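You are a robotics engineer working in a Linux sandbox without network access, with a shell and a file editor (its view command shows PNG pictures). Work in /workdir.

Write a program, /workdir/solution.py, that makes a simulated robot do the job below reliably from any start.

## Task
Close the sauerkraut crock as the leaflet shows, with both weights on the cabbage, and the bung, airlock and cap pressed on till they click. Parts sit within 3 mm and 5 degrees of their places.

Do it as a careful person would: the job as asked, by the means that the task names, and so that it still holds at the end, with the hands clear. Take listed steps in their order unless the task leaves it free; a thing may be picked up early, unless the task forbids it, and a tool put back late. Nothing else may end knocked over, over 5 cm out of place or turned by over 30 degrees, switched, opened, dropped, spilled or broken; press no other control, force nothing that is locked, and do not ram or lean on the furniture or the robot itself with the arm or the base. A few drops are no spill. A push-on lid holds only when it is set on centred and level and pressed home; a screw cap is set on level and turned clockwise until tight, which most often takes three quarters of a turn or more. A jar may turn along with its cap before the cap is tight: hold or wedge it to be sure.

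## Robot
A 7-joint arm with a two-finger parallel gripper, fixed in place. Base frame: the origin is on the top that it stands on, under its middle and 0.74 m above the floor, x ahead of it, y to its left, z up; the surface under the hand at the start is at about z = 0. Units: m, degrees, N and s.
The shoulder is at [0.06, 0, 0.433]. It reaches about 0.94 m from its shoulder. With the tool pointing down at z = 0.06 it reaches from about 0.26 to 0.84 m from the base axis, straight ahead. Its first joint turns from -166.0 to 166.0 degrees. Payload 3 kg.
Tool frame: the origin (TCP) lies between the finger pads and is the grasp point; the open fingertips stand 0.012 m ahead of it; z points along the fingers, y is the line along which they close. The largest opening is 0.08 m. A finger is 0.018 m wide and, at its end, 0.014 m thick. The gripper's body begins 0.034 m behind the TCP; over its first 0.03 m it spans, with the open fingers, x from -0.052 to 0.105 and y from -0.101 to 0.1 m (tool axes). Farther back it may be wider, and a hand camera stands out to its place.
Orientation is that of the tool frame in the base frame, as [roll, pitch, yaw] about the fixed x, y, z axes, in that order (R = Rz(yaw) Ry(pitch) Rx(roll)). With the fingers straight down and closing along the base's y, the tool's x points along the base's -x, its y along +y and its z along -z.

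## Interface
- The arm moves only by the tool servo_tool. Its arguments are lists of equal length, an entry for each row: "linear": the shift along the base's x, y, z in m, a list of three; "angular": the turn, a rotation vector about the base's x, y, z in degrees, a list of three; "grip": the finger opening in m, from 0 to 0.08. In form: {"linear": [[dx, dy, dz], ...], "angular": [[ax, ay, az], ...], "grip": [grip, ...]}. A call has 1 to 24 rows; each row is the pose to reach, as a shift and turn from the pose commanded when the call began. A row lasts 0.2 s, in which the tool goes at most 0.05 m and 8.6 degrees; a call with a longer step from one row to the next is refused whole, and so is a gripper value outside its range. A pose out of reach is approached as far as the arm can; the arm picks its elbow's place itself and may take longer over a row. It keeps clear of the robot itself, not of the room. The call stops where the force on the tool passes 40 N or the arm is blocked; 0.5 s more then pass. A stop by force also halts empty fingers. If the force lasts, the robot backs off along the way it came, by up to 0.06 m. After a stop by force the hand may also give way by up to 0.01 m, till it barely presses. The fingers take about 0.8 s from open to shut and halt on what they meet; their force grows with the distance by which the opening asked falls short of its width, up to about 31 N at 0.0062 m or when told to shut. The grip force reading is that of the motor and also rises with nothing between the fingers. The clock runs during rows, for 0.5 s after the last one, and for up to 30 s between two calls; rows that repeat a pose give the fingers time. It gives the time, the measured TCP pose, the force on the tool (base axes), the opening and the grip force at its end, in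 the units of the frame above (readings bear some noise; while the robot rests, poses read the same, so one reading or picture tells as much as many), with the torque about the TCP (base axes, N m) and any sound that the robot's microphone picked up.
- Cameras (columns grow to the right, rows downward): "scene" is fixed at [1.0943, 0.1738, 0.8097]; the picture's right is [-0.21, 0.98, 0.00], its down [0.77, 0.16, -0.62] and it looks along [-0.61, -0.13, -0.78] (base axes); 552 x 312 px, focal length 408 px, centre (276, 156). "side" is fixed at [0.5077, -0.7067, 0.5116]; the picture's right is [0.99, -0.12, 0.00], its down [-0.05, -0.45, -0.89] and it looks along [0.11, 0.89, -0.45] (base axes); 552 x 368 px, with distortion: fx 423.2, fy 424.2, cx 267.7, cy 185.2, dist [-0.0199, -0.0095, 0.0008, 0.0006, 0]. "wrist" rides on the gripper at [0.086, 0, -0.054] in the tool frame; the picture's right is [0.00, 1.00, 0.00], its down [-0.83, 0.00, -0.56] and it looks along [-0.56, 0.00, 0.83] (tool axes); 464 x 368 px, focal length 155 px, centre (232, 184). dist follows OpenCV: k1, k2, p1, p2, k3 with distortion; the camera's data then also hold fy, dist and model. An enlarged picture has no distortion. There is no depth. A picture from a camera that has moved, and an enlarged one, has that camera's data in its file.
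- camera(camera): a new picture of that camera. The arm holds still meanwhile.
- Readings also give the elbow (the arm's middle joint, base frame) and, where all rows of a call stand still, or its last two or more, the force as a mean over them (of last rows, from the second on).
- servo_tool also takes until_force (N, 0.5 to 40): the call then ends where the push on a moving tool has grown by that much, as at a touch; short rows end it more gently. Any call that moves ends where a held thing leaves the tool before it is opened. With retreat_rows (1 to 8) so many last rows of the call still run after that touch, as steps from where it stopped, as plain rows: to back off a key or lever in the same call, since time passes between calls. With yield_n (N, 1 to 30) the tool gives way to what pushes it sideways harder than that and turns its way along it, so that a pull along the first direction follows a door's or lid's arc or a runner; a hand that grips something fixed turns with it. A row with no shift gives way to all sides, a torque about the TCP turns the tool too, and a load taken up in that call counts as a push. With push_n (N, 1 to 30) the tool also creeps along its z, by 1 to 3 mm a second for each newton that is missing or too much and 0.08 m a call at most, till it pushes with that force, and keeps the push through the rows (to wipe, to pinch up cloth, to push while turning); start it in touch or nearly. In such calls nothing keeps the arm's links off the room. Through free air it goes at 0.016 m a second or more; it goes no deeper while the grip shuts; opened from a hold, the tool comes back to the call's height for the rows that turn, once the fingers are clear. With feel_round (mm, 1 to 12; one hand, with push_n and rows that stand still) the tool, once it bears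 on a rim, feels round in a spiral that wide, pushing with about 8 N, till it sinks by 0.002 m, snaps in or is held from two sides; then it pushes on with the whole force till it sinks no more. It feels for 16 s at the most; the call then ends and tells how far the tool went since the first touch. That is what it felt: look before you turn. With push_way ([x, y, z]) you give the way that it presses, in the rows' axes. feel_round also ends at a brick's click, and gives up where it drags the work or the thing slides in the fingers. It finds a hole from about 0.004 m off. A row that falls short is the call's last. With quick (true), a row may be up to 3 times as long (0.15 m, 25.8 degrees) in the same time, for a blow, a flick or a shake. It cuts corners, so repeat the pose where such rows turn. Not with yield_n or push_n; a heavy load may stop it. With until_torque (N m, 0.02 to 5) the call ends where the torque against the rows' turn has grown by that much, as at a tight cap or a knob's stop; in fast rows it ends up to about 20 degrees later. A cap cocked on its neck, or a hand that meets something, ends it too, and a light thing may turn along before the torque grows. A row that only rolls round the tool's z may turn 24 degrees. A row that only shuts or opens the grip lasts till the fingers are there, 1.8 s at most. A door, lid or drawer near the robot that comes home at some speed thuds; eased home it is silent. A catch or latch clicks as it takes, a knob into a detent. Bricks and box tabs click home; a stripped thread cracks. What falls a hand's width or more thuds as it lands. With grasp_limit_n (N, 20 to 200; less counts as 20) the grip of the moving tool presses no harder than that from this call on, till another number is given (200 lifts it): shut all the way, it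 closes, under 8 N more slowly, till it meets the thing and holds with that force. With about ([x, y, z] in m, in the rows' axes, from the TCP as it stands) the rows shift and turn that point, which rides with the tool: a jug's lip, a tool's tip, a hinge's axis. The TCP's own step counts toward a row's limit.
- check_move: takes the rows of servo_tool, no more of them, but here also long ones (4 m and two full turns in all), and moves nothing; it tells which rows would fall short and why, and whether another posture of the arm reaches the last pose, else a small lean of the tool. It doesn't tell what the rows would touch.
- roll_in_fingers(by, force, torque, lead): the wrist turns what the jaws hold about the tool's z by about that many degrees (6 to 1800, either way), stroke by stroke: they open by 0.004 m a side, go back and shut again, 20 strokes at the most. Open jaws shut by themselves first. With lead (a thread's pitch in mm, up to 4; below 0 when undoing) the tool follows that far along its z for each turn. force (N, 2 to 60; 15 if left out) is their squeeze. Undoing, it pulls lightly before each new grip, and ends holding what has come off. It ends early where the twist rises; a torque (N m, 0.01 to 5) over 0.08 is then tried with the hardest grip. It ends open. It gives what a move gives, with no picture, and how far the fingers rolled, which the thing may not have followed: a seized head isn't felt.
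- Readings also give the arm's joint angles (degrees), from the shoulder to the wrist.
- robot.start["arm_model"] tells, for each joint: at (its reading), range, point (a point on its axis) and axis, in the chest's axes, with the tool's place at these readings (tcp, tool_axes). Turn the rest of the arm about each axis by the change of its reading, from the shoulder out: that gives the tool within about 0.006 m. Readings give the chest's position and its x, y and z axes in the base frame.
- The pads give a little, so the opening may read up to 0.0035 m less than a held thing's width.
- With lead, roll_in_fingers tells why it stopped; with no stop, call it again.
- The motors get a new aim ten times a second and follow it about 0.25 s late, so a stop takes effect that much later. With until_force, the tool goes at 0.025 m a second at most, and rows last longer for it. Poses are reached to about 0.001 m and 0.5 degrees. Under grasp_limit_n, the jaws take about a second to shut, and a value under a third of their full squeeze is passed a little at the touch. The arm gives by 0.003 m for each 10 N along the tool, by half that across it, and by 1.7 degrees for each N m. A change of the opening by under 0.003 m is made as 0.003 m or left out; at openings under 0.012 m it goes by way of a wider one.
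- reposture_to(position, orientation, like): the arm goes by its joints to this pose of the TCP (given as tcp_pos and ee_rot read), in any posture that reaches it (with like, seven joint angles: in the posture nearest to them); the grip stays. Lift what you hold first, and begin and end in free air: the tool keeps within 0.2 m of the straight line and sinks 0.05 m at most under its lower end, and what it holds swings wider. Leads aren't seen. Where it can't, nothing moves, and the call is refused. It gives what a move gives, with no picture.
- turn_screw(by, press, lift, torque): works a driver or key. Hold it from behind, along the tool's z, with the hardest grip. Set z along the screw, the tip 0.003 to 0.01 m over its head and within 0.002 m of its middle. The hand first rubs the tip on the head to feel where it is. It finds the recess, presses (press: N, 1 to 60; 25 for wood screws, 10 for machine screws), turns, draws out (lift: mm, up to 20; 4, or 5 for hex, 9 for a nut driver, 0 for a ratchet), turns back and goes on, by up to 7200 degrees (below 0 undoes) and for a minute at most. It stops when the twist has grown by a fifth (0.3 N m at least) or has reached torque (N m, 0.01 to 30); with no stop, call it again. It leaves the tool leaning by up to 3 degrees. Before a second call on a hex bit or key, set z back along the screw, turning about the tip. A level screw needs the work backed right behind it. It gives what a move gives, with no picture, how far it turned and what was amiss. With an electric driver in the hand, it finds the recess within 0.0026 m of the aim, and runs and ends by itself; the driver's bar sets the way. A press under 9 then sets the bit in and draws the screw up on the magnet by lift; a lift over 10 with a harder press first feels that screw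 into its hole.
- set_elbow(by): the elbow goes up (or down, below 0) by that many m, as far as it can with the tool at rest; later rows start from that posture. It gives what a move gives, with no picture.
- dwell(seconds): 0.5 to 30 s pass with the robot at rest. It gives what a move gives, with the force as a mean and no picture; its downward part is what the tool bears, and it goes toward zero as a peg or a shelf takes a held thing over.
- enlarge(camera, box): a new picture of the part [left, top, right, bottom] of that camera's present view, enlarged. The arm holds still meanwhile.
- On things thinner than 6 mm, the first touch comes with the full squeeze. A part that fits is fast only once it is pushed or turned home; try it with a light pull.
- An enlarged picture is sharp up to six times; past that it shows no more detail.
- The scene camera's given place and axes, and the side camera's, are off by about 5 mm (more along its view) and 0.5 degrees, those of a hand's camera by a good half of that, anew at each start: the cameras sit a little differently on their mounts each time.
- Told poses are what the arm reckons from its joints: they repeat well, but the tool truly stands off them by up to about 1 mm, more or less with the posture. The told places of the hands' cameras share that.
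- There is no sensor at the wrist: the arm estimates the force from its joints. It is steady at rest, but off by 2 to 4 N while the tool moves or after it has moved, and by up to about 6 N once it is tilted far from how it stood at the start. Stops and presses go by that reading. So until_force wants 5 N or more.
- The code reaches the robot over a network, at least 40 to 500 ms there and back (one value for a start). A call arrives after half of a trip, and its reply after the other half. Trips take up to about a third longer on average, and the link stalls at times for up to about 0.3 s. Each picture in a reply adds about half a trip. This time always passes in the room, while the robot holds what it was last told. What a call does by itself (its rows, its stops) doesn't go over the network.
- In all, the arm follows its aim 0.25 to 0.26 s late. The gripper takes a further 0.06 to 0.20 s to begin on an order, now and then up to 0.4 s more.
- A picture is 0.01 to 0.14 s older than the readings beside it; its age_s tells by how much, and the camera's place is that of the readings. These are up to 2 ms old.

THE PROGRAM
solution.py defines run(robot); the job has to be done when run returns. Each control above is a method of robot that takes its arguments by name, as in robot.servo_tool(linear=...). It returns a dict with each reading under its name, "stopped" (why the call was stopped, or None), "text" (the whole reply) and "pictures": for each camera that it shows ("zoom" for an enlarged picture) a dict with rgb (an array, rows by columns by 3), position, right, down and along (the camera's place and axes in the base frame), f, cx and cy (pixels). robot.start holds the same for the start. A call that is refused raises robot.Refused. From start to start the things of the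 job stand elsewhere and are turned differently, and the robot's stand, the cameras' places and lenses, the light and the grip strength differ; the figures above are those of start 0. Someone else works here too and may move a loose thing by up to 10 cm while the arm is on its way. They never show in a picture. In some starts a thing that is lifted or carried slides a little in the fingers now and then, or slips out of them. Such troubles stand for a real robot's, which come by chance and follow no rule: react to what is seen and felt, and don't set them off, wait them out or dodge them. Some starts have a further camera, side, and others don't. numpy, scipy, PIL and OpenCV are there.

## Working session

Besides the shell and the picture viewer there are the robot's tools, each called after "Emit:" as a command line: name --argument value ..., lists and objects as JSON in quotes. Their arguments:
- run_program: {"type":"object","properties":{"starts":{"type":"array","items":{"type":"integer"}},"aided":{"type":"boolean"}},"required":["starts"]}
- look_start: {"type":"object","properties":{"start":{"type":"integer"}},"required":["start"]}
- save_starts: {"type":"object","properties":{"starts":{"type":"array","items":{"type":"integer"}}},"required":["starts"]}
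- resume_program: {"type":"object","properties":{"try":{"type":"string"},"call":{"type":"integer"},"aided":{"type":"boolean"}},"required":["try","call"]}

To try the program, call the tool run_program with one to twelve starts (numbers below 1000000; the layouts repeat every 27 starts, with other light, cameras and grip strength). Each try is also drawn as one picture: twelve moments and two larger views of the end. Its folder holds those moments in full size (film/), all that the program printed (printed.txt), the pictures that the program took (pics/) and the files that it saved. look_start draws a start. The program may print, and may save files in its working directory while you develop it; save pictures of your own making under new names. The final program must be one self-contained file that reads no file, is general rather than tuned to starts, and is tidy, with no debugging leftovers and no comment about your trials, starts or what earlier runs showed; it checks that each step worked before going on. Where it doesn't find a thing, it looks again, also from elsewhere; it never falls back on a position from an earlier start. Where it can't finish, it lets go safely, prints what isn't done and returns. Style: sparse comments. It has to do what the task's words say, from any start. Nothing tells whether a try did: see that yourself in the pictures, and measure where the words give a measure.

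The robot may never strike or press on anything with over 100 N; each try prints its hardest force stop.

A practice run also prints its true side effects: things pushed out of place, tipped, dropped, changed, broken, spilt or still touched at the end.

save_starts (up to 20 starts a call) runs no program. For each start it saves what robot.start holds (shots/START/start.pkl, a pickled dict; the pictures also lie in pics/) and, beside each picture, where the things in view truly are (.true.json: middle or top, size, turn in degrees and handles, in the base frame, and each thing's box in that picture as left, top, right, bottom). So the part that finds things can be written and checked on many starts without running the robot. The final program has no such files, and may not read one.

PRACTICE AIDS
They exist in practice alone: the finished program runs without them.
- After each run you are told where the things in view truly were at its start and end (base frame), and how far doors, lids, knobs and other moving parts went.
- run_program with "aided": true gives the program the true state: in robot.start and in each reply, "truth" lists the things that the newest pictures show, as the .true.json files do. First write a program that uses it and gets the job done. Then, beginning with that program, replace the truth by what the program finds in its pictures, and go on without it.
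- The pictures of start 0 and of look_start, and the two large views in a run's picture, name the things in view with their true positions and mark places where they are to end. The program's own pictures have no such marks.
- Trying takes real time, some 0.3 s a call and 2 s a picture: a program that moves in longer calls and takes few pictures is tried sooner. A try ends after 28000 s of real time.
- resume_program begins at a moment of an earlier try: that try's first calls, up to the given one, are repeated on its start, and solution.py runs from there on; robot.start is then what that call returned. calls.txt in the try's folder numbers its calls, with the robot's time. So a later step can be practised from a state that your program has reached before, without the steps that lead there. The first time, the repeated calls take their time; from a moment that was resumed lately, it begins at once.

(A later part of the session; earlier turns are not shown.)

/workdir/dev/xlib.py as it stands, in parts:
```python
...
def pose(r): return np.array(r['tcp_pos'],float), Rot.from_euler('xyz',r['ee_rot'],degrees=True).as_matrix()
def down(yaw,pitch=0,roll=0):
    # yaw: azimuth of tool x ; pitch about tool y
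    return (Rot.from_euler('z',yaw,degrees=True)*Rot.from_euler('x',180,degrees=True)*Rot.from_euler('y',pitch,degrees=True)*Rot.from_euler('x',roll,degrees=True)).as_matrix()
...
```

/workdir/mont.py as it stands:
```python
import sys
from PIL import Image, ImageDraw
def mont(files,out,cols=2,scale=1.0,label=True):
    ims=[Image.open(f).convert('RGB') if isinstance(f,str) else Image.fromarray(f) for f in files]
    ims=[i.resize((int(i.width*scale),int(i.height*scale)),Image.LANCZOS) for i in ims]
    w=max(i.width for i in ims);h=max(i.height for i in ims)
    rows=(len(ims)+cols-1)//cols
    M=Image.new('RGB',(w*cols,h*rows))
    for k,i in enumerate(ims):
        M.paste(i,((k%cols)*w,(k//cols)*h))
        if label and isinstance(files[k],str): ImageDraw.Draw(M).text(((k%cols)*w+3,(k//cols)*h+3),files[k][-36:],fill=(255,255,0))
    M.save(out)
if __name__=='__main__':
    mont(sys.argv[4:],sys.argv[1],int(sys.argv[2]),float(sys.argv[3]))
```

Emit:
run_program --starts '[0]' --aided true

```text
start 0: the program ran to its end; ended at 66 s after 53 calls; force stops 0; side effects: none; picture: runs/003_start0/film.png
truly, at the start (base frame, m): sauerkraut crock middle [0.477, 0.172, 0.058], turned -146.0 degrees; half moon weight middle [0.391, -0.145, 0.024], turned -160.0 degrees; half moon weight middle [0.466, -0.045, 0.024], turned 48.0 degrees; wooden crock cover middle [0.325, 0.02, 0.025], turned 48.0 degrees; airlock bell middle [0.741, 0.173, 0.011], turned 43.0 degrees; rubber bung middle [0.677, 0.221, 0.022], turned 43.0 degrees; clear airlock middle [0.672, 0.274, 0.027], turned -107.0 degrees; airlock dust cap middle [0.738, 0.254, 0.014], turned 43.0 degrees; crock leaflet middle [0.3, 0.323, 0.133], turned 46.0 degrees
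truly, at the end (base frame, m): sauerkraut crock middle [0.477, 0.172, 0.058], turned -146.0 degrees; half moon weight middle [0.391, -0.145, 0.024], turned -160.0 degrees; half moon weight middle [0.466, -0.045, 0.024], turned 48.0 degrees; wooden crock cover middle [0.325, 0.02, 0.025], turned 48.0 degrees; airlock bell middle [0.741, 0.173, 0.011], turned 43.0 degrees; rubber bung middle [0.677, 0.221, 0.022], turned 43.0 degrees; clear airlock middle [0.672, 0.274, 0.027], turned -107.0 degrees; airlock dust cap middle [0.738, 0.254, 0.014], turned 43.0 degrees; airlock board middle [0.685, 0.259, 0.014], turned 43.0 degrees; crock leaflet middle [0.3, 0.323, 0.133], turned 46.0 degrees; crock lid board middle [0.375, -0.026, 0.004], turned 48.0 degrees
1.0, 22.8, 26.4, -15.1]
17 ab [151, 120, 312, 247] 2.88 times; it has an f, cx and cy of its own (368, 464, 3) 446.7 233.4 185.4
18 lock [219, 142, 314, 217] 4.88 times; it has an f, cx and cy of its own (368, 464, 3) 757.0 63.5 206.0
19 bung [203, 150, 252, 188] 9.47 times; it has an f, cx and cy of its own (368, 464, 3) 1467.6 274.6 326.0
20 bell [159, 169, 209, 208] 9.28 times; it has an f, cx and cy of its own (368, 464, 3) 1438.2 677.4 142.2
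21 cap [211, 183, 258, 220] 9.87 times; it has an f, cx and cy of its own (368, 464, 3) 1530.0 207.3 11.2
{'stopped': None, 'text': 'would fall short: row 2 (row 2: the arm is stretched; short by 0.113 m and 32.0 degrees; no clear posture reaches the last pose from here)', 'would fall short': 'row 2 (row 2: the arm is stretched; short by 0.113 m and 32.0 degrees; no clear posture reaches the last pose from here)', 'truth': [{'name': 'sauerkraut crock', 'centre': [0.477, 0.172, 0.058], 'size': [0.178, 0.152, 0.115], 'yaw': -146.0, 'tilt': 0, 'foot_top_z': [0.0, 0.115]}, {'name': 'half moon weight', 'centre': [0.391, -0.145, 0.024], 'size': [0.06, 0.124, 0.031], 'yaw': -160.0, 'tilt': 0, 'foot_top_z': [0.008, 0.039]}, {'name': 'half moon weight', 'centre': [0.466, -0.045, 0.024], 'size': [0.06, 0.124, 0.031], 'yaw': 48.0, 'tilt': 0, 'foot_top_z': [0.008, 0.039]}, {'name': 'wooden crock cover', 'centre': [0.325, 0.02, 0.025], 'size': [0.152, 0.152, 0.033], 'yaw': 48.0, 'tilt': 0, 'foot_top_z': [0.008, 0.041]}, {'name': 'airlock bell', 'centre': [0.741, 0.173, 0.011], 'size': [0.023, 0.022, 0.042], 'yaw': 43.0, 'tilt': 90, 'foot_top_z': [-0.005, 0.027]}, {'name': 'rubber bung', 'centre': [0.677, 0.221, 0.022], 'size': [0.031, 0.031, 0.028], 'yaw': 43.0, 'tilt': 0, 'foot_top_z': [0.008, 0.036]}, {'name': 'clear airlock', 'centre': [0.672, 0.274, 0.027], 'size': [0.038, 0.038, 0.088], 'yaw': -107.0, 'tilt': 90, 'foot_top_z': [0.008, 0.046]}, {'name': 'airlock dust cap', 'centre': [0.738, 0.254, 0.014], 'size': [0.046, 0.046, 0.011], 'yaw': 43.0, 'tilt': 0, 'foot_top_z': [0.008, 0.019]}, {'name': 'airlock board', 'centre': [0.685, 0.259, 0.014], 'size': [0.14, 0.16, 0.028], 'yaw': 43.0, 'tilt': 0, 'foot_top_z': [0.0, 0.028]}, {'name': 'crock leaflet', 'centre': [0.3, 0.323, 0.133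], 'size': [0.42, 0.193, 0.265], 'yaw': 46.0, 'tilt': 0, 'foot_top_z': [0.0, 0.265]}, {'name': 'crock lid board', 'centre': [0.375, -0.026, 0.004], 'size': [0.17, 0.3, 0.008], 'yaw': 48.0, 'tilt': 0, 'foot_top_z': [0.0, 0.008]}], 'pictures': {}}
```

```bash
cd /workdir; R=runs/003_start0; cut -c1-400 $R/printed.txt | head -70; ls $R $R/pics | head -80 | tr '\n' ' '
```

```text
{'sauerkraut crock0': array([0.477, 0.172, 0.058]), 'half moon weight1': array([ 0.391, -0.145,  0.024]), 'half moon weight2': array([ 0.466, -0.045,  0.024]), 'wooden crock cover3': array([0.325, 0.02 , 0.025]), 'airlock bell4': array([0.741, 0.173, 0.011]), 'rubber bung5': array([0.677, 0.221, 0.022]), 'clear airlock6': array([0.672, 0.274, 0.027]), 'airlock dust cap7': array([0.738, 0.254, 0.01
t: 1.2
tcp_pos: [0.3506, 0.3348, 0.4004]
ee_rot: [180.0, 0.0, -180.0]
ft_force: [-0.4, -0.3, -2.4]
ft_torque: [0.07, -0.12, 0.08]
gripper_width: 0.0799
finger_force: 0.0
joint angles: [46.5, -15.9, 2.4, 140.8, 0.8, 55.1, 48.4]
elbow: [0.053, -0.0029, 0.7599]
joints allow a turn about the tool's z of: [70.0, -300.0]
chest position: [0.0001, 0.0002, 0.4329]
chest axes: [[1.0, 0.0, 0.0], [0.0, 1.0, 0.0], [0.0, 0.0, 1.0]] dict_keys(['stopped', 'text', 't', 'tcp_pos', 'ee_rot', 'ft_force', 'ft_torque', 'gripper_width', 'finger_force', 'joint angles', 'elbow', "joints allow a turn about the tool's z of", 'chest position', 'chest axes', 'truth', 'pictures']) dict_keys([])
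t: 5.1
tcp_pos: [0.4997, -0.0997, 0.3494]
ee_rot: [180.0, 0.0, -180.0]
ft_force: [-0.8, 1.8, 0.8]
ft_torque: [-0.1, -0.12, 0.1]
gripper_width: 0.0799
finger_force: 0.2
joint angles: [24.6, -12.6, -37.4, 143.0, -10.4, 47.5, -5.1]
elbow: [0.0759, -0.0482, 0.7561]
joints allow a turn about the tool's z of: [130.0, -240.0]
chest position: [0.0001, 0.0002, 0.4329]
chest axes: [[1.0, 0.0, 0.0], [0.0, 1.0, 0.0], [0.0, 0.0, 1.0]]
0 hand [45, 23, 380, 246] 1.63 times; it has an f, cx and cy of its own (372, 552, 3) 690.6 367.8 270.0
1 fingers [147, 132, 283, 223] 4.05 times; it has an f, cx and cy of its own (372, 552, 3) 1713.8 490.0 217.3
2 hand [21, 0, 279, 116] 2.14 times; it has an f, cx and cy of its own (312, 552, 3) 873.9 545.6 333.8
3 hand [45, 23, 380, 246] 1.63 times; it has an f, cx and cy of its own (372, 552, 3) 690.6 367.8 270.0
4 fingers [147, 132, 283, 223] 4.05 times; it has an f, cx and cy of its own (372, 552, 3) 1713.8 490.0 217.3
5 hand [21, 0, 279, 116] 2.14 times; it has an f, cx and cy of its own (312, 552, 3) 873.9 545.6 333.8
taken {'position': array([ 0.4146, -0.1995,  0.3048]), 'right': array([-0.0023,  1.    , -0.0045]), 'down': array([0.8272, 0.0044, 0.5619]), 'along': array([ 0.5619, -0.0024, -0.8272]), 'f': 155.0, 'cx': 232.0, 'cy': 184.0, 'age_s': 0.041}
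w 90 [ 0.50420185 -0.03109566  0.14698075] [0.5044, -0.0299, 0.1462] [28.5, 33.4, -28.0, 122.6, 4.8, 60.2, -23.5]
6 w [159, 127, 302, 240] 3.24 times; it has an f, cx and cy of its own (368, 464, 3) 502.9 236.9 185.6
w 50 [ 0.41856505 -0.06226491  0.1434045 ] [0.4193, -0.0626, 0.1431] [33.9, 18.2, -30.5, 155.4, 72.9, 11.1, -87.0]
7 w [161, 127, 303, 240] 3.26 times; it has an f, cx and cy of its own (368, 464, 3) 504.7 232.0 185.6
cover 90 [0.36320185 0.03390434 0.15198075] [0.3631, 0.0341, 0.1523] [42.4, 17.2, -30.6, 149.1, 4.3, 50.1, -13.5]
8 cover [151, 120, 311, 247] 2.90 times; it has an f, cx and cy of its own (368, 464, 3) 449.1 234.9 185.4
cover 50 [ 0.325      -0.03047922  0.1484045 ] [0.3256, -0.0302, 0.2729] [38.1, -59.2, -66.6, 173.7, -57.8, 58.9, -61.1]
9 cover [176, 100, 288, 188] 4.14 times; it has an f, cx and cy of its own (368, 464, 3) 642.1 232.0 349.7
crock 90 [0.51520185 0.18590434 0.22698075] [0.5155, 0.1849, 0.2267] [68.0, 40.4, -51.6, 109.6, 27.3, 82.6, -18.9]
10 crock [143, 113, 321, 254] 2.61 times; it has an f, cx and cy of its own (368, 464, 3) 404.0 232.0 185.3
crock 50 [0.477      0.12152078 0.2234045 ] [0.4773, 0.1208, 0.2228] [124.7, -12.2, -113.4, 150.7, -13.7, 24.0, -66.8]
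11 crock [143, 114, 320, 255] 2.61 times; it has an f, cx and cy of its own (368, 464, 3) 404.5 233.3 182.7
ab 90 [0.73820185 0.24890434 0.14698075] [0.707, 0.2336, 0.288] [25.8, 68.4, -18.4, 29.4, 13.9, 113.3, -12.0]
12 ab [179, 151, 277, 229] 4.72 times; it has an f, cx and cy of its own (368, 464, 3) 731.2 250.9 155.7
13 lock [221, 165, 276, 209] 8.36 times; it has an f, cx and cy of its own (368, 464, 3) 1296.2 94.0 158.9
14 bung [213, 167, 241, 189] 16.00 times; it has an f, cx and cy of its own (368, 464, 3) 2479.7 312.0 280.0
15 bell [180, 180, 212, 205] 14.50 times; it has an f, cx and cy of its own (368, 464, 3) 2247.2 754.0 60.8
16 cap [212, 195, 243, 220] 14.72 times; it has an f, cx and cy of its own (368, 464, 3) 2281.3 298.2 -161.9
ab 50 [0.65256505 0.21773509 0.1434045 ] [0.6531, 0.2177, 0.1429] [37.0, 39.7, -16.1, 111.0, 22.8, 26.4, -15.1]
17 ab [151, 120, 312, 247] 2.88 times; it has an f, cx and cy of its own (368, 464, 3) 446.7 233.4 185.4
18 lock [219, 142, 314, 217] 4.88 times; it has an f, cx and cy of its own (368, 464, 3) 757.0 63.5 206.0
19 bung [203, 150, 252, 188] 9.47 times; it has an f, cx and cy of its own (368, 464, 3) 1467.6 274.6 326.0
20 bell [159, 169, 209, 208] 9.28 times; it has an f, cx and cy of its own (368, 464, 3) 1438.2 677.4 142.2
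21 cap [211, 183, 258, 220] 9.87 times; it has an f, cx and cy of its own (368, 464, 3) 1530.0 207.3 11.2
{'stopped': None, 'text': 'would fall short: row 2 (row 2: the arm is stretched; short by 0.113 m and 32.0 degrees; no clear posture reaches the last pose from here)', 'would fall short': 'row 2 (row 2: the arm is stretched; short by 0.113 m and 32.0 degrees; no clear posture reaches the last pose from here)', 'truth': [{'name': 'sauerkraut crock', 'centre': [0.477, 0.172, 0.058], 'size': [0.178, 
runs/003_start0: calls.txt film film.png log.pkl pics printed.txt solution.py  runs/003_start0/pics: 000_scene.json 000_scene.png 000_side.json 000_side.png 000_wrist.json 000_wrist.png 005_zoom.json 005_zoom.png 006_zoom.json 006_zoom.png 007_zoom.json 007_zoom.png 010_zoom.json 010_zoom.png 011_zoom.json 011_zoom.png 012_zoom.json 012_zoom.png 014_wrist.json 014_wrist.png 019_zoom.json 019_zoom.png 024_zoom.json 024_zoom.png 029_zoom.json 029_zoom.png 034_zoom.json 034_zoom.png 039_zoom.json 039_zoom.png 044_zoom.json 044_zoom.png 049_zoom.json 049_zoom.png 050_zoom.json 050_zoom.png 051_zoom.json 051_zoom.png 052_zoom.json 052_zoom.png 053_zoom.json 053_zoom.png 058_zoom.json 058_zoom.png 059_zoom.json 059_zoom.png 060_zoom.json 060_zoom.png 061_zoom.json 061_zoom.png 062_zoom.json 062_zoom.png 
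```

```bash
cd /workdir; cat > dev/lm.py <<'EOF'
import sys,pickle
sys.path.insert(0,'/workdir')
from mont import mont
L=pickle.load(open(sys.argv[1]+'/log.pkl','rb'))
mont([L[int(i)]['pic']['rgb'] for i in sys.argv[5:]],sys.argv[2],int(sys.argv[3]),float(sys.argv[4]))
EOF
python3 dev/lm.py runs/003_start0 /tmp/a.png 2 1.4 0 1 3 4 2 5; python3 dev/lm.py runs/003_start0 /tmp/b.png 3 1.2 6 7 8 10 11 12 13 18 19 20 21 17
```

```text
(no output)
```

View /tmp/a.png

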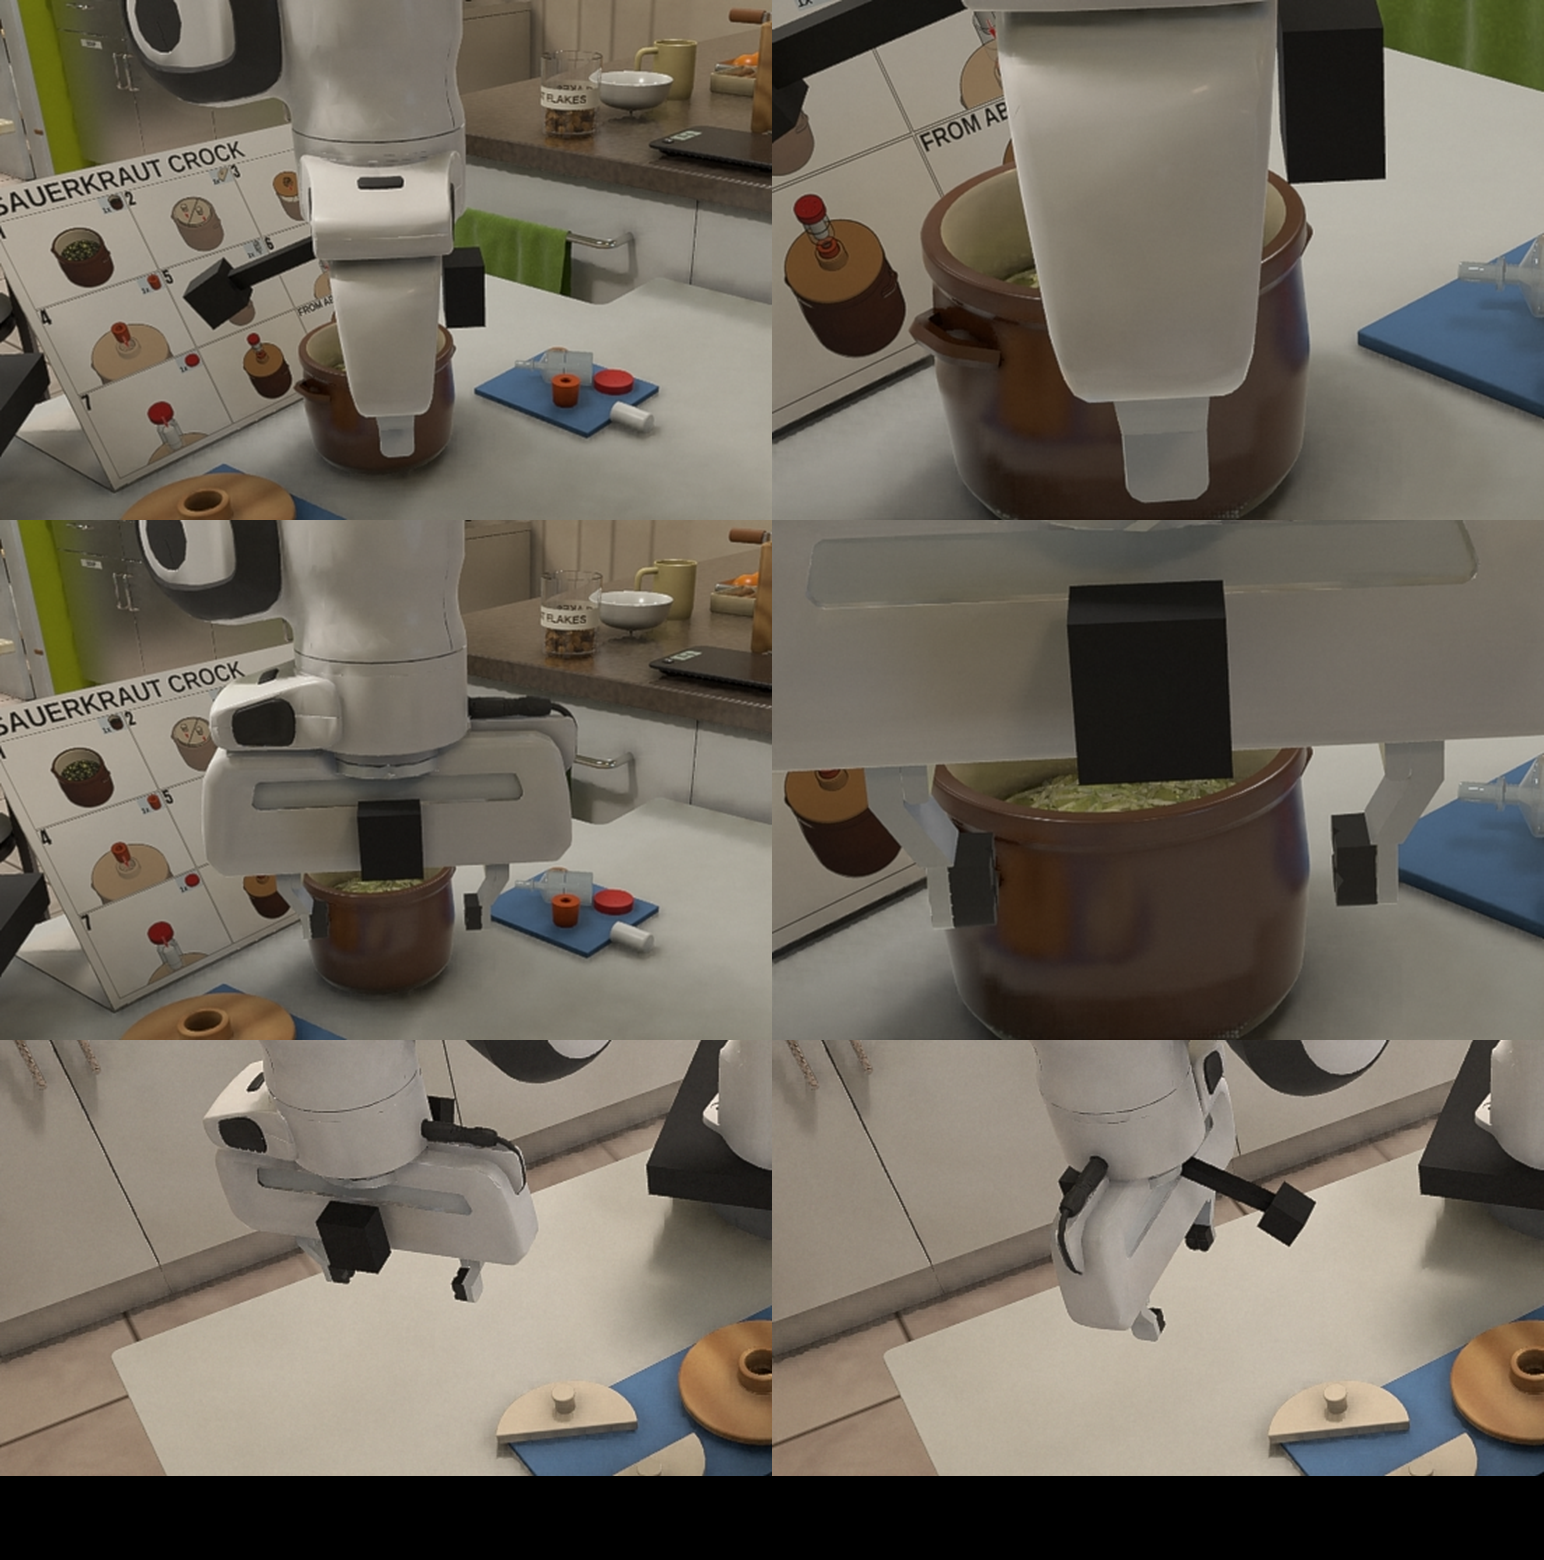

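View /tmp/b.png

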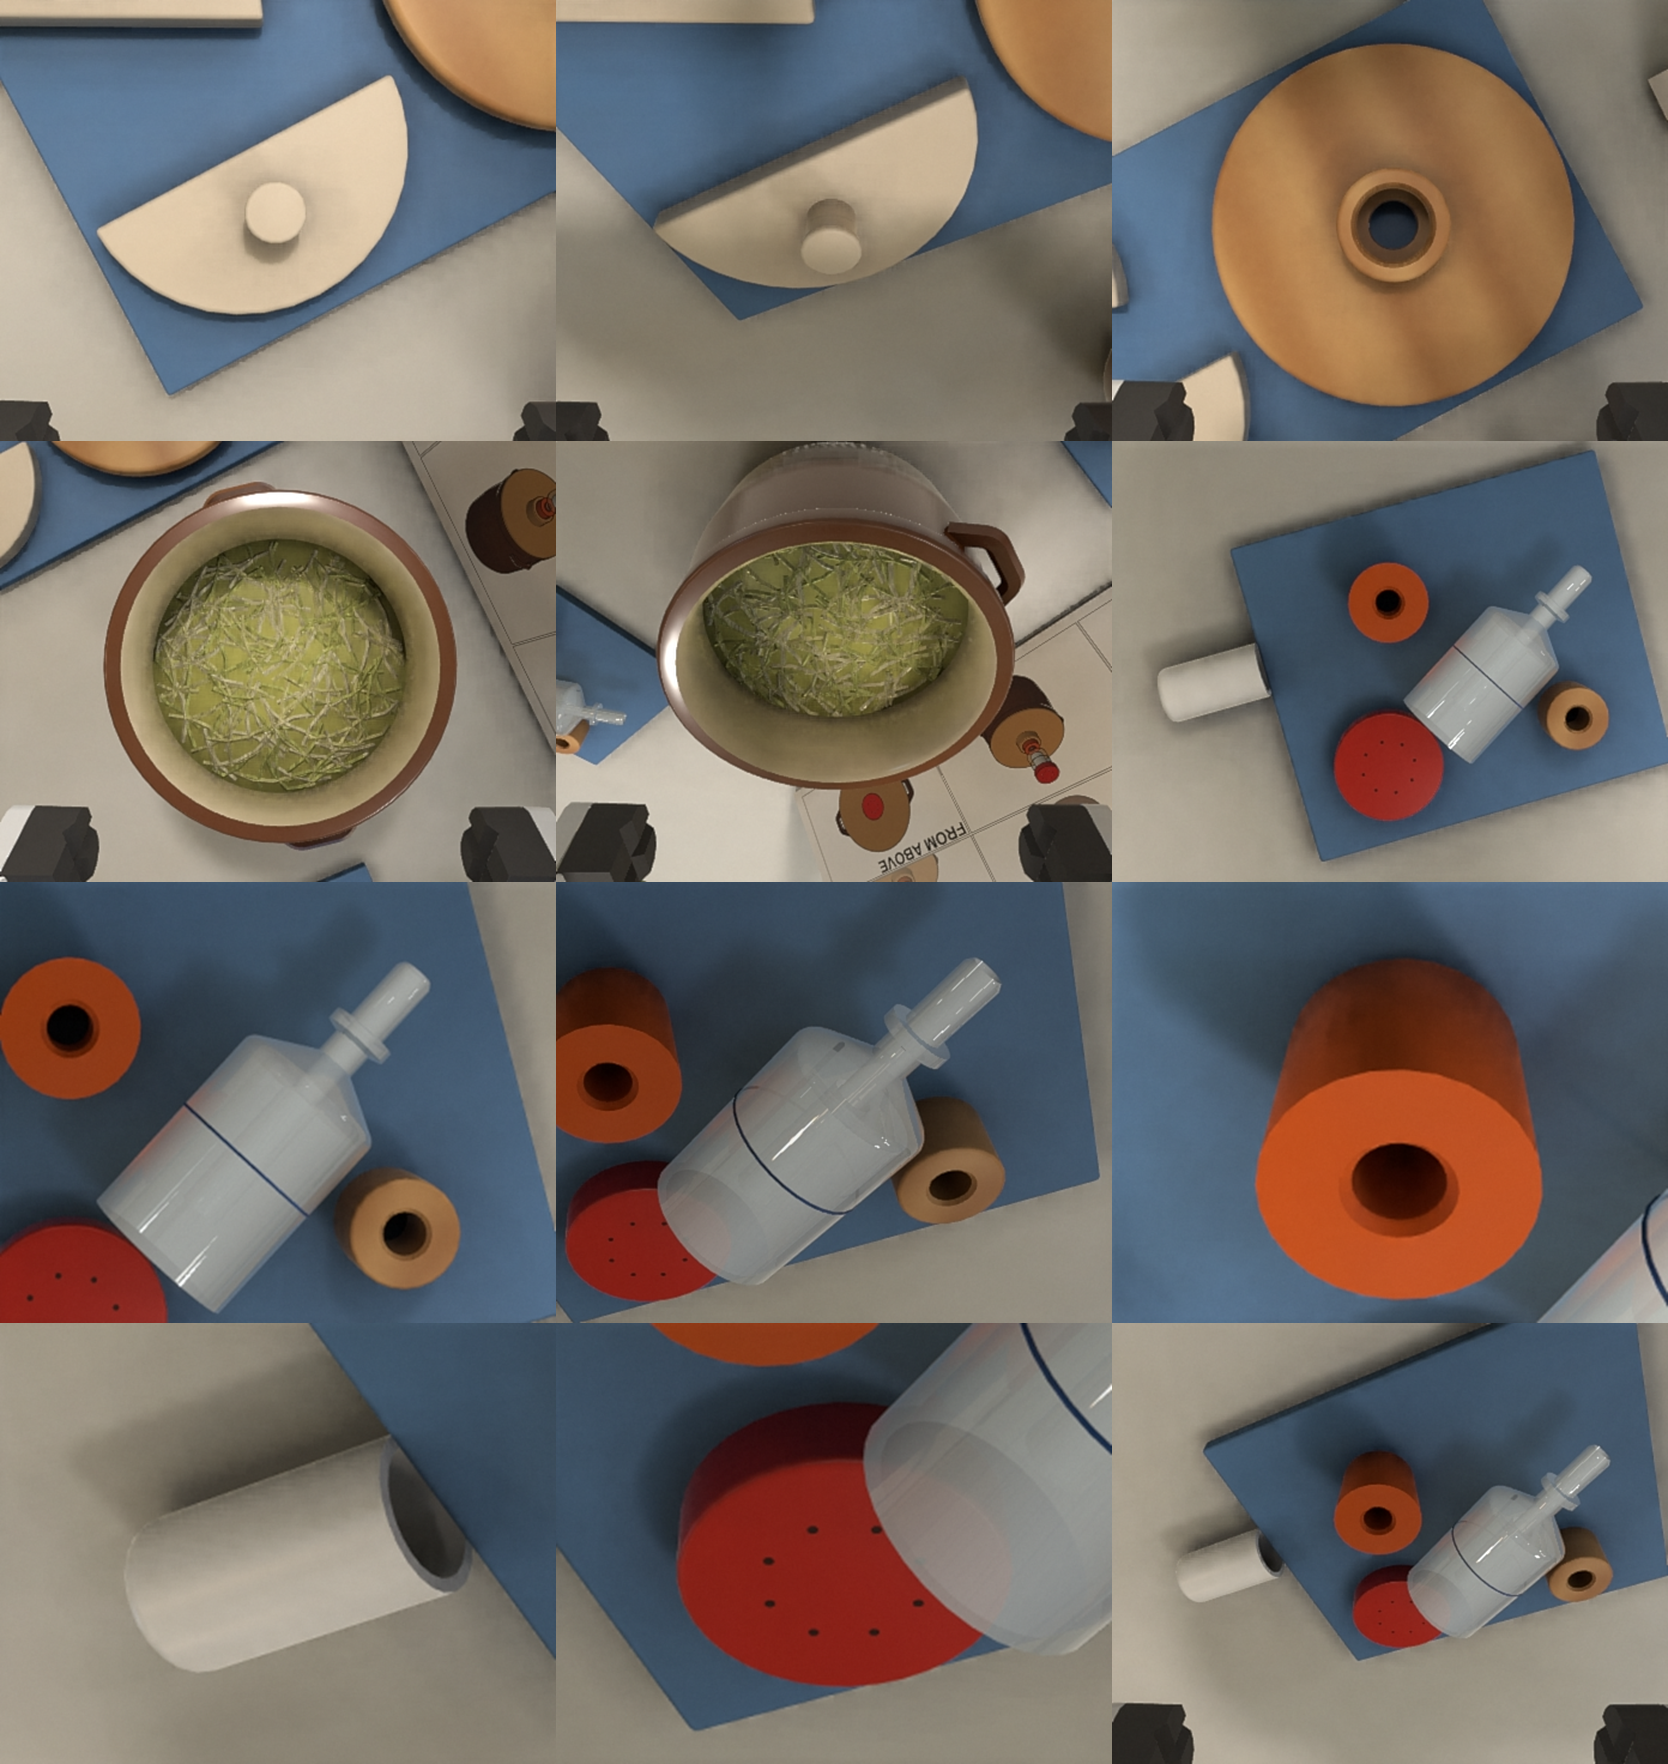

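```bash
cd /workdir; cat > dev/meas.py <<'EOF'
import pickle,numpy as np
from scipy.spatial.transform import Rotation as Rot
def load(d): return pickle.load(open(d+'/log.pkl','rb'))
def ray(p,u,v):
    d=np.array(p['along'])+np.array(p['right'])*(u-p['cx'])/p['f']+np.array(p['down'])*(v-p['cy'])/p['f']; return np.array(p['position']),d
def hit(p,u,v,ax,val):
    o,d=ray(p,u,v); return o+d*(val-o[ax])/d[ax]
def proj(p,P):
    v=np.array(P)-p['position']; z=v@p['along']; return np.stack([p['f']*(v@p['right'])/z+p['cx'],p['f']*(v@p['down'])/z+p['cy']],-1)
def tri(*obs):
    A=np.zeros((3,3));b=np.zeros(3)
    for p,u,v in obs:
        o,d=ray(p,u,v);d/=np.linalg.norm(d);M=np.eye(3)-np.outer(d,d);A+=M;b+=M@o
    return np.linalg.solve(A,b)
EOF
cat > /tmp/m.py <<'EOF'
import sys; sys.path.insert(0,'/workdir/dev')
from meas import *
np.set_printoptions(precision=1,suppress=True)
L=load('runs/003_start0')
def tool(i,P):
    l=L[i]['last'];R=Rot.from_euler('xyz',l['ee_rot'],degrees=True).as_matrix(); return 1000*(P-l['tcp_pos'])@R
s=1.4
for n,(u,v),y in [('box br',(485,326),-.016),('box tr',(485,260),-.016),('box bl',(444,326),-.016),('cam1',(184,298),-.012),('cam2',(218,328),-.012),('cam3',(240,303),-.012),('cam4',(214,271),-.012),('rod',(312,250),0),('handbl',(352,415),-.1),('handbr',(433,412),-.1),('tipl',(381,456),-.054),('tipr',(414,456),-.054),('wristL',(298,140),0),('wristR',(464,135),0),('link5',(140,0),0),('link5b',(230,100),-.03)]:
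    print(n,tool(0,hit(L[0]['pic'],u/s,v/s,1,-.2+y)))
print()
for n,(u,v),y in [('box bl',(362,880),-.052),('box br',(423,878),-.052),('box tl',(358,818),-.052),('hl',(203,840),0),('hr',(573,830),0),('pilot',(211,720),-.03),('conn',(578,730),0),('wl',(300,660),0),('wr',(468,655),0)]:
    print(n,tool(3,hit(L[3]['pic'],u/s,(v-520)/s,1,-.2+y)))
for n,(u,v),y in [('padR in bot',(1337,903),-.009),('padR out bot',(1377,903),-.009),('fing out bot',(1395,903),-.009),('padtop',(1335,847),-.009),('knuckle',(1444,785),-.01),('body',(1444,742),-.02),('padL in',(995,925),-.009),('fL out',(931,925),-.009),('knuckleL',(868,805),-.01)]:
    print(n,tool(4,hit(L[4]['pic'],(u-772)/s,(v-520)/s,1,-.2+y)))
EOF
python3 /tmp/m.py
```

```text
box br [-50.8 -16.2 -46.5]
box tr [-51.3 -16.1 -85.1]
box bl [-28.1 -16.2 -47.7]
cam1 [108.7 -11.9 -69.3]
cam2 [ 93.5 -12.  -51.2]
cam3 [ 80.2 -11.9 -65.1]
cam4 [ 91.2 -11.8 -83.7]
rod [ 40.8   0.1 -89. ]
handbl [  20.3 -100.1  -41.1]
handbr [ -17.8 -100.2  -40.2]
tipl [  9.9 -54.3  10.1]
tipr [ -7.8 -54.4  11.4]
wristL [  42.4    0.3 -148.1]
wristR [ -42.7    0.1 -148.4]
link5 [ 109.1    0.6 -215.9]
link5b [  68.9  -29.6 -174.4]

box bl [-52.6 -16.7 -47. ]
box br [-52.6  14.6 -46.4]
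box tl [-52.7 -16.4 -81.2]
hl [  -0.8 -104.1  -51.5]
hr [ -0.4 102.4 -47.8]
pilot [ -30.9  -85.  -127.1]
conn [  -0.5  103.3 -106.9]
wl [  -0.8  -42.5 -148.6]
wr [  -0.7   43.7 -149.1]
padR in bot [-9.4 39.1  8.7]
padR out bot [-9.4 48.5  9.3]
fing out bot [-9.4 52.8  9.5]
padtop [-9.4 38.9 -6.2]
knuckle [-10.4  64.4 -21.3]
body [-20.5  63.2 -36.9]
padL in [ -9.6 -40.6   9.6]
fL out [ -9.6 -55.2   8.7]
knuckleL [-10.7 -66.  -23.4]
```

```bash
cd /workdir; cat > /tmp/m.py <<'EOF'
import sys; sys.path.insert(0,'/workdir/dev')
from meas import *
np.set_printoptions(precision=1,suppress=True)
L=load('runs/003_start0')
cells={6:(0,0),7:(1,0),8:(2,0),10:(0,1),11:(1,1),12:(2,1),13:(0,2),18:(1,2),19:(2,2),20:(0,3),21:(1,3),17:(2,3)}
def H(i,u,v,z): return 1000*hit(L[i]['pic'],(u-556*cells[i][0])/1.2,(v-441*cells[i][1])/1.2,2,z)
a,b=H(13,98,1200,.027),H(13,217,1311,.027); t=(H(13,404,962,.027)+H(13,430,985,.027))/2; ax=(a+b)/2-t; ax/=np.linalg.norm(ax); n=np.cross(ax,[0,0,1]); print(t,ax,(t+(a+b)/2)/2)
for nm,u,v in [('top',98,1200),('top',217,1311),('sh',250,1035),('sh',371,1140),('tip',404,962),('tip',430,985),('col',331,1015),('col',388,1057),('col2',338,1008),('col2',382,1063),('neck',322,1047),('neck',352,1070),('blue',185,1104),('blue',306,1216),('stem',360,1010),('stem',385,1033)]:
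    P=H(13,u,v,.027)-t; print(nm,round(P@ax,1),round(P@n,1))
d=lambda i,p,q,z:print(i,p,q,z,round(np.linalg.norm(H(i,*p,z)-H(i,*q,z)),1),(H(i,*p,z)+H(i,*q,z))/2)
print('bung');d(19,(1256,1182),(1542,1182),.036);d(19,(1338,1186),(1459,1186),.036);d(19,(1352,1182),(1447,1182),.034);d(19,(1288,1040),(1518,1040),.008)
print('cap');d(21,(677,1565),(1012,1565),.018)
print('socket');d(13,(350,1230),(460,1230),.028)
print('cover');d(8,(1213,225),(1574,225),.022);d(8,(1338,225),(1450,225),.04);d(8,(1351,225),(1437,225),.041);d(8,(1356,225),(1431,225),.038);d(8,(1368,225),(1418,225),.012)
print('weight');d(6,(98,232),(392,75),.02);d(6,(246,212),(305,212),.039);d(6,(245,153),(318,290),.02)
print('crock');d(10,(104,668),(456,668),.112);d(10,(121,668),(440,668),.114);
for z in (.06,.065,.07,.075):d(10,(153,668),(406,668),z)
import pickle,os
for s in range(20):
    st=pickle.load(open(f'shots/{s}/start.pkl','rb')); print(s,st['chest position'],st['arm_model']['point'][0],st['joint angles'],st['pictures']['wrist']['f'],st['pictures']['wrist']['rgb'].shape, np.round((st['pictures']['wrist']['position']-st['tcp_pos'])*1000,1),np.round(st['pictures']['wrist']['along']*100,1), 'dist' in st['pictures']['scene'], 'dist' in st['pictures']['wrist'])
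EOF
python3 /tmp/m.py
```

```text
[630.6 285.9  27. ] [ 1.  -0.3  0. ] [672.9 274.7  27. ]
top 87.2 18.9
top 87.8 -18.9
sh 36.0 18.7
sh 34.9 -18.3
tip 0.1 4.0
tip -0.1 -4.0
col 20.2 8.1
col 18.4 -8.1
col2 18.0 8.0
col2 20.3 -8.0
neck 26.9 4.7
neck 26.1 -4.0
blue 57.6 19.0
blue 57.9 -19.1
stem 14.9 4.0
stem 14.8 -3.9
bung
19 (1256, 1182) (1542, 1182) 0.036 31.0 [676.9 221.6  36. ]
19 (1338, 1186) (1459, 1186) 0.036 13.1 [677.4 221.8  36. ]
19 (1352, 1182) (1447, 1182) 0.034 10.4 [678.3 222.1  34. ]
19 (1288, 1040) (1518, 1040) 0.008 27.7 [676.6 221.4   8. ]
cap
21 (677, 1565) (1012, 1565) 0.018 45.3 [737.6 253.5  18. ]
socket
13 (350, 1230) (460, 1230) 0.028 25.6 [683.8 311.3  28. ]
cover
8 (1213, 225) (1574, 225) 0.022 149.9 [325.8  20.5  22. ]
8 (1338, 225) (1450, 225) 0.04 42.8 [325.6  20.6  40. ]
8 (1351, 225) (1437, 225) 0.041 32.7 [325.6  20.6  41. ]
8 (1356, 225) (1431, 225) 0.038 28.9 [325.7  20.4  38. ]
8 (1368, 225) (1418, 225) 0.012 21.7 [325.9  20.3  12. ]
weight
6 (98, 232) (392, 75) 0.02 121.5 [447.2 -65.1  20. ]
6 (246, 212) (305, 212) 0.039 19.6 [463.7 -47.2  39. ]
6 (245, 153) (318, 290) 0.02 56.6 [466.  -44.2  20. ]
crock
10 (104, 668) (456, 668) 0.112 151.3 [478.8 172.2 112. ]
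10 (121, 668) (440, 668) 0.114 135.8 [478.7 172.4 114. ]
10 (153, 668) (406, 668) 0.06 135.9 [479.3 172.2  60. ]
10 (153, 668) (406, 668) 0.065 133.3 [479.3 172.2  65. ]
10 (153, 668) (406, 668) 0.07 130.7 [479.2 172.1  70. ]
10 (153, 668) (406, 668) 0.075 128.1 [479.2 172.1  75. ]
0 [0.0001, 0.0002, 0.4329] [0.06, 0.0, 0.0] [47.2, -7.0, 1.9, 146.4, 0.3, 40.6, 48.8] 155.0 (368, 464, 3) [-86.2   0.2  54.3] [ 56.2   0.  -82.7] False False
1 [-0.0002, 0.0001, 0.4329] [0.06, 0.0, 0.0] [71.2, 0.9, 0.1, 137.0, 0.0, 42.1, 71.2] 155.0 (368, 464, 3) [-86.4  -0.3  54.5] [ 56.2   0.  -82.7] False False
2 [0.0002, 0.0001, 0.4331] [0.06, 0.0, 0.0] [47.4, -10.3, 52.2, 134.4, 10.2, 52.4, 92.9] 155.0 (368, 464, 3) [-86.4   0.1  54.4] [ 56.3   0.1 -82.7] False False
3 [0.0001, 0.0, 0.4329] [0.06, 0.0, 0.0] [0.4, -14.9, 0.7, 147.4, 0.3, 47.6, 0.9] 155.0 (368, 464, 3) [-86.2  -0.1  54.6] [ 56.1  -0.  -82.8] False False
4 [-0.0002, -0.0001, 0.4332] [0.06, 0.0, 0.0] [61.1, 2.1, 0.6, 132.5, 0.0, 45.5, 61.7] 155.0 (368, 464, 3) [-85.8   0.1  54.2] [ 56.3  -0.  -82.6] False False
5 [0.0, -0.0002, 0.4331] [0.06, 0.0, 0.0] [43.9, -4.2, 2.7, 147.7, 0.4, 36.7, 46.2] 155.0 (368, 464, 3) [-86.   -0.2  54.8] [ 56.1  -0.2 -82.8] False False
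6 [-0.0001, -0.0, 0.4329] [0.06, 0.0, 0.0] [19.9, -19.6, 2.7, 157.9, 1.4, 41.7, 21.4] 155.0 (368, 464, 3) [-86.1   0.2  54.6] [ 56.2   0.1 -82.7] False False
7 [0.0001, 0.0001, 0.433] [0.06, 0.0, 0.0] [58.7, 0.7, 0.1, 135.7, 0.0, 43.5, 58.8] 155.0 (368, 464, 3) [-86.4  -0.4  54.4] [ 56.2  -0.  -82.7] False False
8 [0.0001, -0.0001, 0.433] [0.06, 0.0, 0.0] [74.0, -18.9, 15.0, 152.6, 6.7, 45.9, 83.6] 155.0 (368, 464, 3) [-86.2   0.   54.6] [ 56.2  -0.2 -82.7] False False
9 [0.0, 0.0, 0.4332] [0.06, 0.0, 0.0] [15.3, -23.6, 1.6, 150.5, 0.9, 53.1, 16.3] 155.0 (368, 464, 3) [-85.8   0.   54.6] [ 56.1  -0.  -82.8] False False
10 [-0.0002, -0.0, 0.4331] [0.06, 0.0, 0.0] [61.6, -11.1, 1.5, 139.1, 0.3, 52.2, 63.0] 155.0 (368, 464, 3) [-86.1   0.6  54.5] [ 56.2  -0.3 -82.7] False False
11 [-0.0, 0.0002, 0.4331] [0.06, 0.0, 0.0] [10.5, -3.1, 2.3, 140.2, 0.2, 43.0, 12.7] 155.0 (368, 464, 3) [-86.4   0.3  54.6] [ 56.2   0.1 -82.7] False False
12 [-0.0, -0.0001, 0.4331] [0.06, 0.0, 0.0] [52.1, -8.0, 3.5, 151.1, 0.8, 37.0, 54.9] 155.0 (368, 464, 3) [-85.7   0.   54.3] [ 56.3  -0.3 -82.7] False False
13 [-0.0, -0.0, 0.433] [0.06, 0.0, 0.0] [36.5, 4.4, 1.1, 134.0, -0.1, 41.5, 37.7] 155.0 (368, 464, 3) [-86.1   0.2  54.6] [ 56.2  -0.1 -82.7] False False
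14 [0.0001, 0.0001, 0.4329] [0.06, 0.0, 0.0] [77.7, -18.0, 4.3, 152.9, 1.9, 45.0, 80.6] 155.0 (368, 464, 3) [-86.3   0.   54.3] [ 56.3   0.1 -82.6] False False
15 [-0.0, -0.0001, 0.4328] [0.06, 0.0, 0.0] [45.6, -30.9, 2.7, 158.5, 1.7, 52.4, 46.9] 155.0 (368, 464, 3) [-85.9   0.5  54.1] [ 56.4  -0.2 -82.6] False False
16 [0.0, 0.0002, 0.433] [0.06, 0.0, 0.0] [21.2, -7.1, 3.5, 135.0, 0.5, 52.1, 24.4] 155.0 (368, 464, 3) [-86.    0.4  54.7] [ 56.2  -0.  -82.7] False False
17 [0.0, -0.0, 0.4331] [0.06, 0.0, 0.0] [24.3, -1.4, 0.9, 133.1, 0.1, 48.4, 25.1] 155.0 (368, 464, 3) [-86.3  -0.5  54.5] [ 56.2  -0.  -82.7] False False
18 [0.0001, 0.0001, 0.4329] [0.06, 0.0, 0.0] [72.3, -9.1, 2.8, 138.1, 0.6, 51.0, 74.8] 155.0 (368, 464, 3) [-86.6   0.3  54.5] [ 56.2  -0.2 -82.8] False False
19 [0.0, -0.0, 0.4331] [0.06, 0.0, 0.0] [56.8, 2.0, 0.6, 137.6, -0.1, 40.5, 57.4] 155.0 (368, 464, 3) [-86.2   0.   54.4] [ 56.4  -0.  -82.6] False False
```

```bash
cd /workdir; cat > dev/kin.py <<'EOF'
import numpy as np
from scipy.spatial.transform import Rotation as Rot
def unit(v):
    v = np.asarray(v, float)
    return v / (np.linalg.norm(v, axis=-1, keepdims=True) + 1e-12)
class Arm:
    def __init__(self, start):
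        m = start["arm_model"]
        chest = np.array(start["chest position"])
        self.at, self.axis = np.radians(m["at"]), unit(m["axis"])
        self.point = np.array(m["point"]) + chest
        self.low, self.high = np.radians(m["range"]).T
        self.tool = np.eye(4)
        self.tool[:3, :3] = Rot.from_matrix(np.array(m["tool_axes"]).T).as_matrix()
        self.tool[:3, 3] = m["tcp"] + chest
        self.cross = np.array([np.cross(np.eye(3), a) for a in self.axis])

    def forward(self, q):
        T = np.tile(np.eye(4), (len(q), 1, 1))
        step = T.copy()
        points, axes = [], []
        for i, K in enumerate(self.cross):
            points.append(T[:, :3, :3] @ self.point[i] + T[:, :3, 3])
            axes.append(T[:, :3, :3] @ self.axis[i])
            a = (q[:, i] - self.at[i])[:, None, None]
            R = np.eye(3) + np.sin(a) * K + (1 - np.cos(a)) * (K @ K)
            step[:, :3, :3], step[:, :3, 3] = R, self.point[i] - R @ self.point[i]
            T = T @ step
        return T @ self.tool, np.stack(points, 1), np.stack(axes, 1)

    def strain(self, q):
        near = lambda gap: np.maximum(0, 0.4 - gap)
        lo, hi = near(q - self.low), near(self.high - q)
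        w = np.array([0, 0, .5, 0, .15, 0, 0])
        return (w * q ** 2 + 15 * (lo ** 2 + hi ** 2)).sum(-1), 2 * w * q + 30 * (hi - lo)

    def solve(self, goal, q, steps=40, relax=True):
        q = q.copy()
        for k in range(steps):
            T, points, axes = self.forward(q)
            turn = Rot.from_matrix(goal[:, :3, :3] @ T[:, :3, :3].transpose(0, 2, 1)).as_rotvec()
            e = np.c_[goal[:, :3, 3] - T[:, :3, 3], .25 * turn]
            J = np.concatenate([np.cross(axes, T[:, None, :3, 3] - points), .25 * axes], 2)
            drift = -.08 * self.strain(q)[1] * (relax and k < steps - 8)
            rest = e - np.einsum("nij,ni->nj", J, drift)
            A = J.transpose(0, 2, 1) @ J + (1e-4 + .05 * (e ** 2).sum(1))[:, None, None] * np.eye(6)
            dq = drift + (J @ np.linalg.solve(A, rest[..., None]))[..., 0]
            q = q + dq / np.maximum(1, np.abs(dq).max(1, keepdims=True) / .4)
            if relax and k in (6, 12):
                mid = (self.low[6] + self.high[6]) / 2
                q[:, 6] = (q[:, 6] - mid + np.pi) % (2 * np.pi) - np.pi + mid
            free = relax and k < 12
            q[:, :7 - free] = np.clip(q, self.low + .03, self.high - .03)[:, :7 - free]
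        return q, np.linalg.norm(e, axis=1) < 7e-4

    def postures(self, goal):
        seeds = np.radians([[0, 20, 0, 110, 0, 60, 0], [-30, 30, 40, 110, -50, 70, 0], [30, 30, -40, 110, 50, 70, 0],
                            [-20, 30, 20, 110, 80, 70, 0], [20, 30, -20, 110, -80, 70, 0]])
        q = np.tile(seeds, (len(goal), 1))
        goal = np.repeat(goal, len(seeds), 0)
        v = goal[:, :3, 3] - self.point[0]
        q[:, 0] += np.arctan2(v[:, 1], v[:, 0])
        q, ok = self.solve(goal, q)
        return q.reshape(-1, len(seeds), 7), ok.reshape(-1, len(seeds))
EOF
cat > /tmp/m.py <<'EOF'
import sys,time; sys.path.insert(0,'/workdir/dev')
from kin import *; from xlib import down,pose; import pickle
np.set_printoptions(precision=1,suppress=True,linewidth=150)
st=pickle.load(open('shots/0/start.pkl','rb')); A=Arm(st)
for l in pickle.load(open('runs/003_start0/log.pkl','rb'))[5:14]:
    l=l['last'];T=A.forward(np.radians([l['joint angles']]))[0][0];p,R=pose(l);print((T[:3,3]-p)*1000,Rot.from_matrix(T[:3,:3]@R.T).as_rotvec(degrees=True))
rng=np.random.default_rng(0)
q=rng.uniform(np.radians([-60,-30,-60,30,-120,-20,-200]),np.radians([100,90,60,170,120,170,110]),(20000,7))
T=A.forward(q)[0]; k=(T[:,2,2]<.1)&(T[:,2,3]>0)&(T[:,2,3]<.4)&(T[:,0,3]>.1); T=T[k][:1000]; q=q[k][:1000]
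t=time.time();Q,ok=A.postures(T);print(time.time()-t,len(T),ok.any(1).mean(),ok.mean(0)*100)
c=np.where(ok,A.strain(Q)[0],99).min(1); print('worse than source',(c>A.strain(q)[0]+.1).mean())
for pitch in (0,10,20,30,40):
  for yaw in (0,90,180,270):
    rs=np.arange(.14,.88,.005);G=np.tile(np.eye(4),(len(rs),1,1));G[:,:3,:3]=Rot.from_euler('y',-pitch,degrees=True).as_matrix()@down(yaw);G[:,0,3]=rs+.06;G[:,2,3]=.02
    Q,ok=A.postures(G);o=ok.any(1);print(pitch,yaw,rs[o].min().round(3),rs[o].max().round(3),o.sum(),np.degrees(Q[o][-1][ok[o][-1]][0]))
EOF
python3 /tmp/m.py
```

```text
[-0.  -0.3 -0.1] [ 0. -0. -0.]
[0.1 0.5 0.1] [ 0.1 -0.   0.1]
[-0.1  0.2 -0.1] [0. 0. 0.]
[ 0.3 -0.2 -0.3] [-0.  -0.1 -0. ]
[ 0.5 -0.3 -0.1] [-0.  -0.  -0.1]
[ 0.3 -0.5  0.1] [-0.   0.  -0.1]
[ 0.1  0.6 -0.2] [ 0.  -0.   0.1]
[0.3 0.  0.6] [-0. -0. -0.]
[0.3 0.  0.6] [-0. -0. -0.]
1.6796281337738037 1000 1.0 [95.8 96.2 92.2 84.  87.3]
worse than source 0.013
0 0 0.14 0.775 128 [   0.5   86.9   -1.4   36.3    1.7   56.9 -180.5]
0 90 0.14 0.775 128 [ 0.1 86.9 -0.4 36.2  0.5 56.9 89.9]
0 180 0.14 0.775 128 [ 0.  86.9 -0.  36.2  0.  56.9 -0. ]
0 270 0.14 0.775 128 [ -0.1  86.9   0.3  36.2  -0.4  56.9 -89.9]
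10 0 0.15 0.805 132 [   0.3   89.8   -0.9   33.7    1.2   46.5 -180.3]
10 90 0.15 0.805 132 [ 0.1 89.8 -0.3 33.7  0.4 46.5 89.9]
10 180 0.15 0.805 132 [ 0.  89.8 -0.  33.7  0.  46.5 -0. ]
10 270 0.15 0.805 132 [ -0.1  89.8   0.2  33.7  -0.3  46.5 -89.9]
20 0 0.24 0.825 118 [   0.4   89.4   -0.9   38.3    1.4   32.3 -180.5]
20 90 0.24 0.825 118 [ 0.2 89.4 -0.4 38.3  0.5 32.3 89.8]
20 180 0.24 0.825 118 [-0.  89.4 -0.  38.3  0.  32.3 -0. ]
20 270 0.24 0.825 118 [ -0.2  89.4   0.3  38.3  -0.5  32.3 -89.9]
30 0 0.14 0.84 103 [   0.2   92.1   -0.5   37.8    1.    20.  -180.4]
30 90 0.14 0.84 103 [ 0.1 92.1 -0.3 37.8  0.5 20.  89.8]
30 180 0.35 0.84 99 [-0.  92.1 -0.  37.8  0.  20.  -0. ]
30 270 0.35 0.84 99 [ -0.1  92.1   0.2  37.8  -0.4  20.  -89.9]
40 0 0.14 0.845 91 [   0.2   94.5   -0.3   38.9    0.8    6.6 -180.5]
40 90 0.14 0.845 91 [ 0.2 94.5 -0.3 38.9  0.9  6.6 89.4]
40 180 0.14 0.845 91 [-0.  94.5 -0.  38.9  0.1  6.6 -0.1]
40 270 0.5 0.845 70 [ -0.2  94.5   0.3  38.9  -0.8   6.6 -89.6]
```

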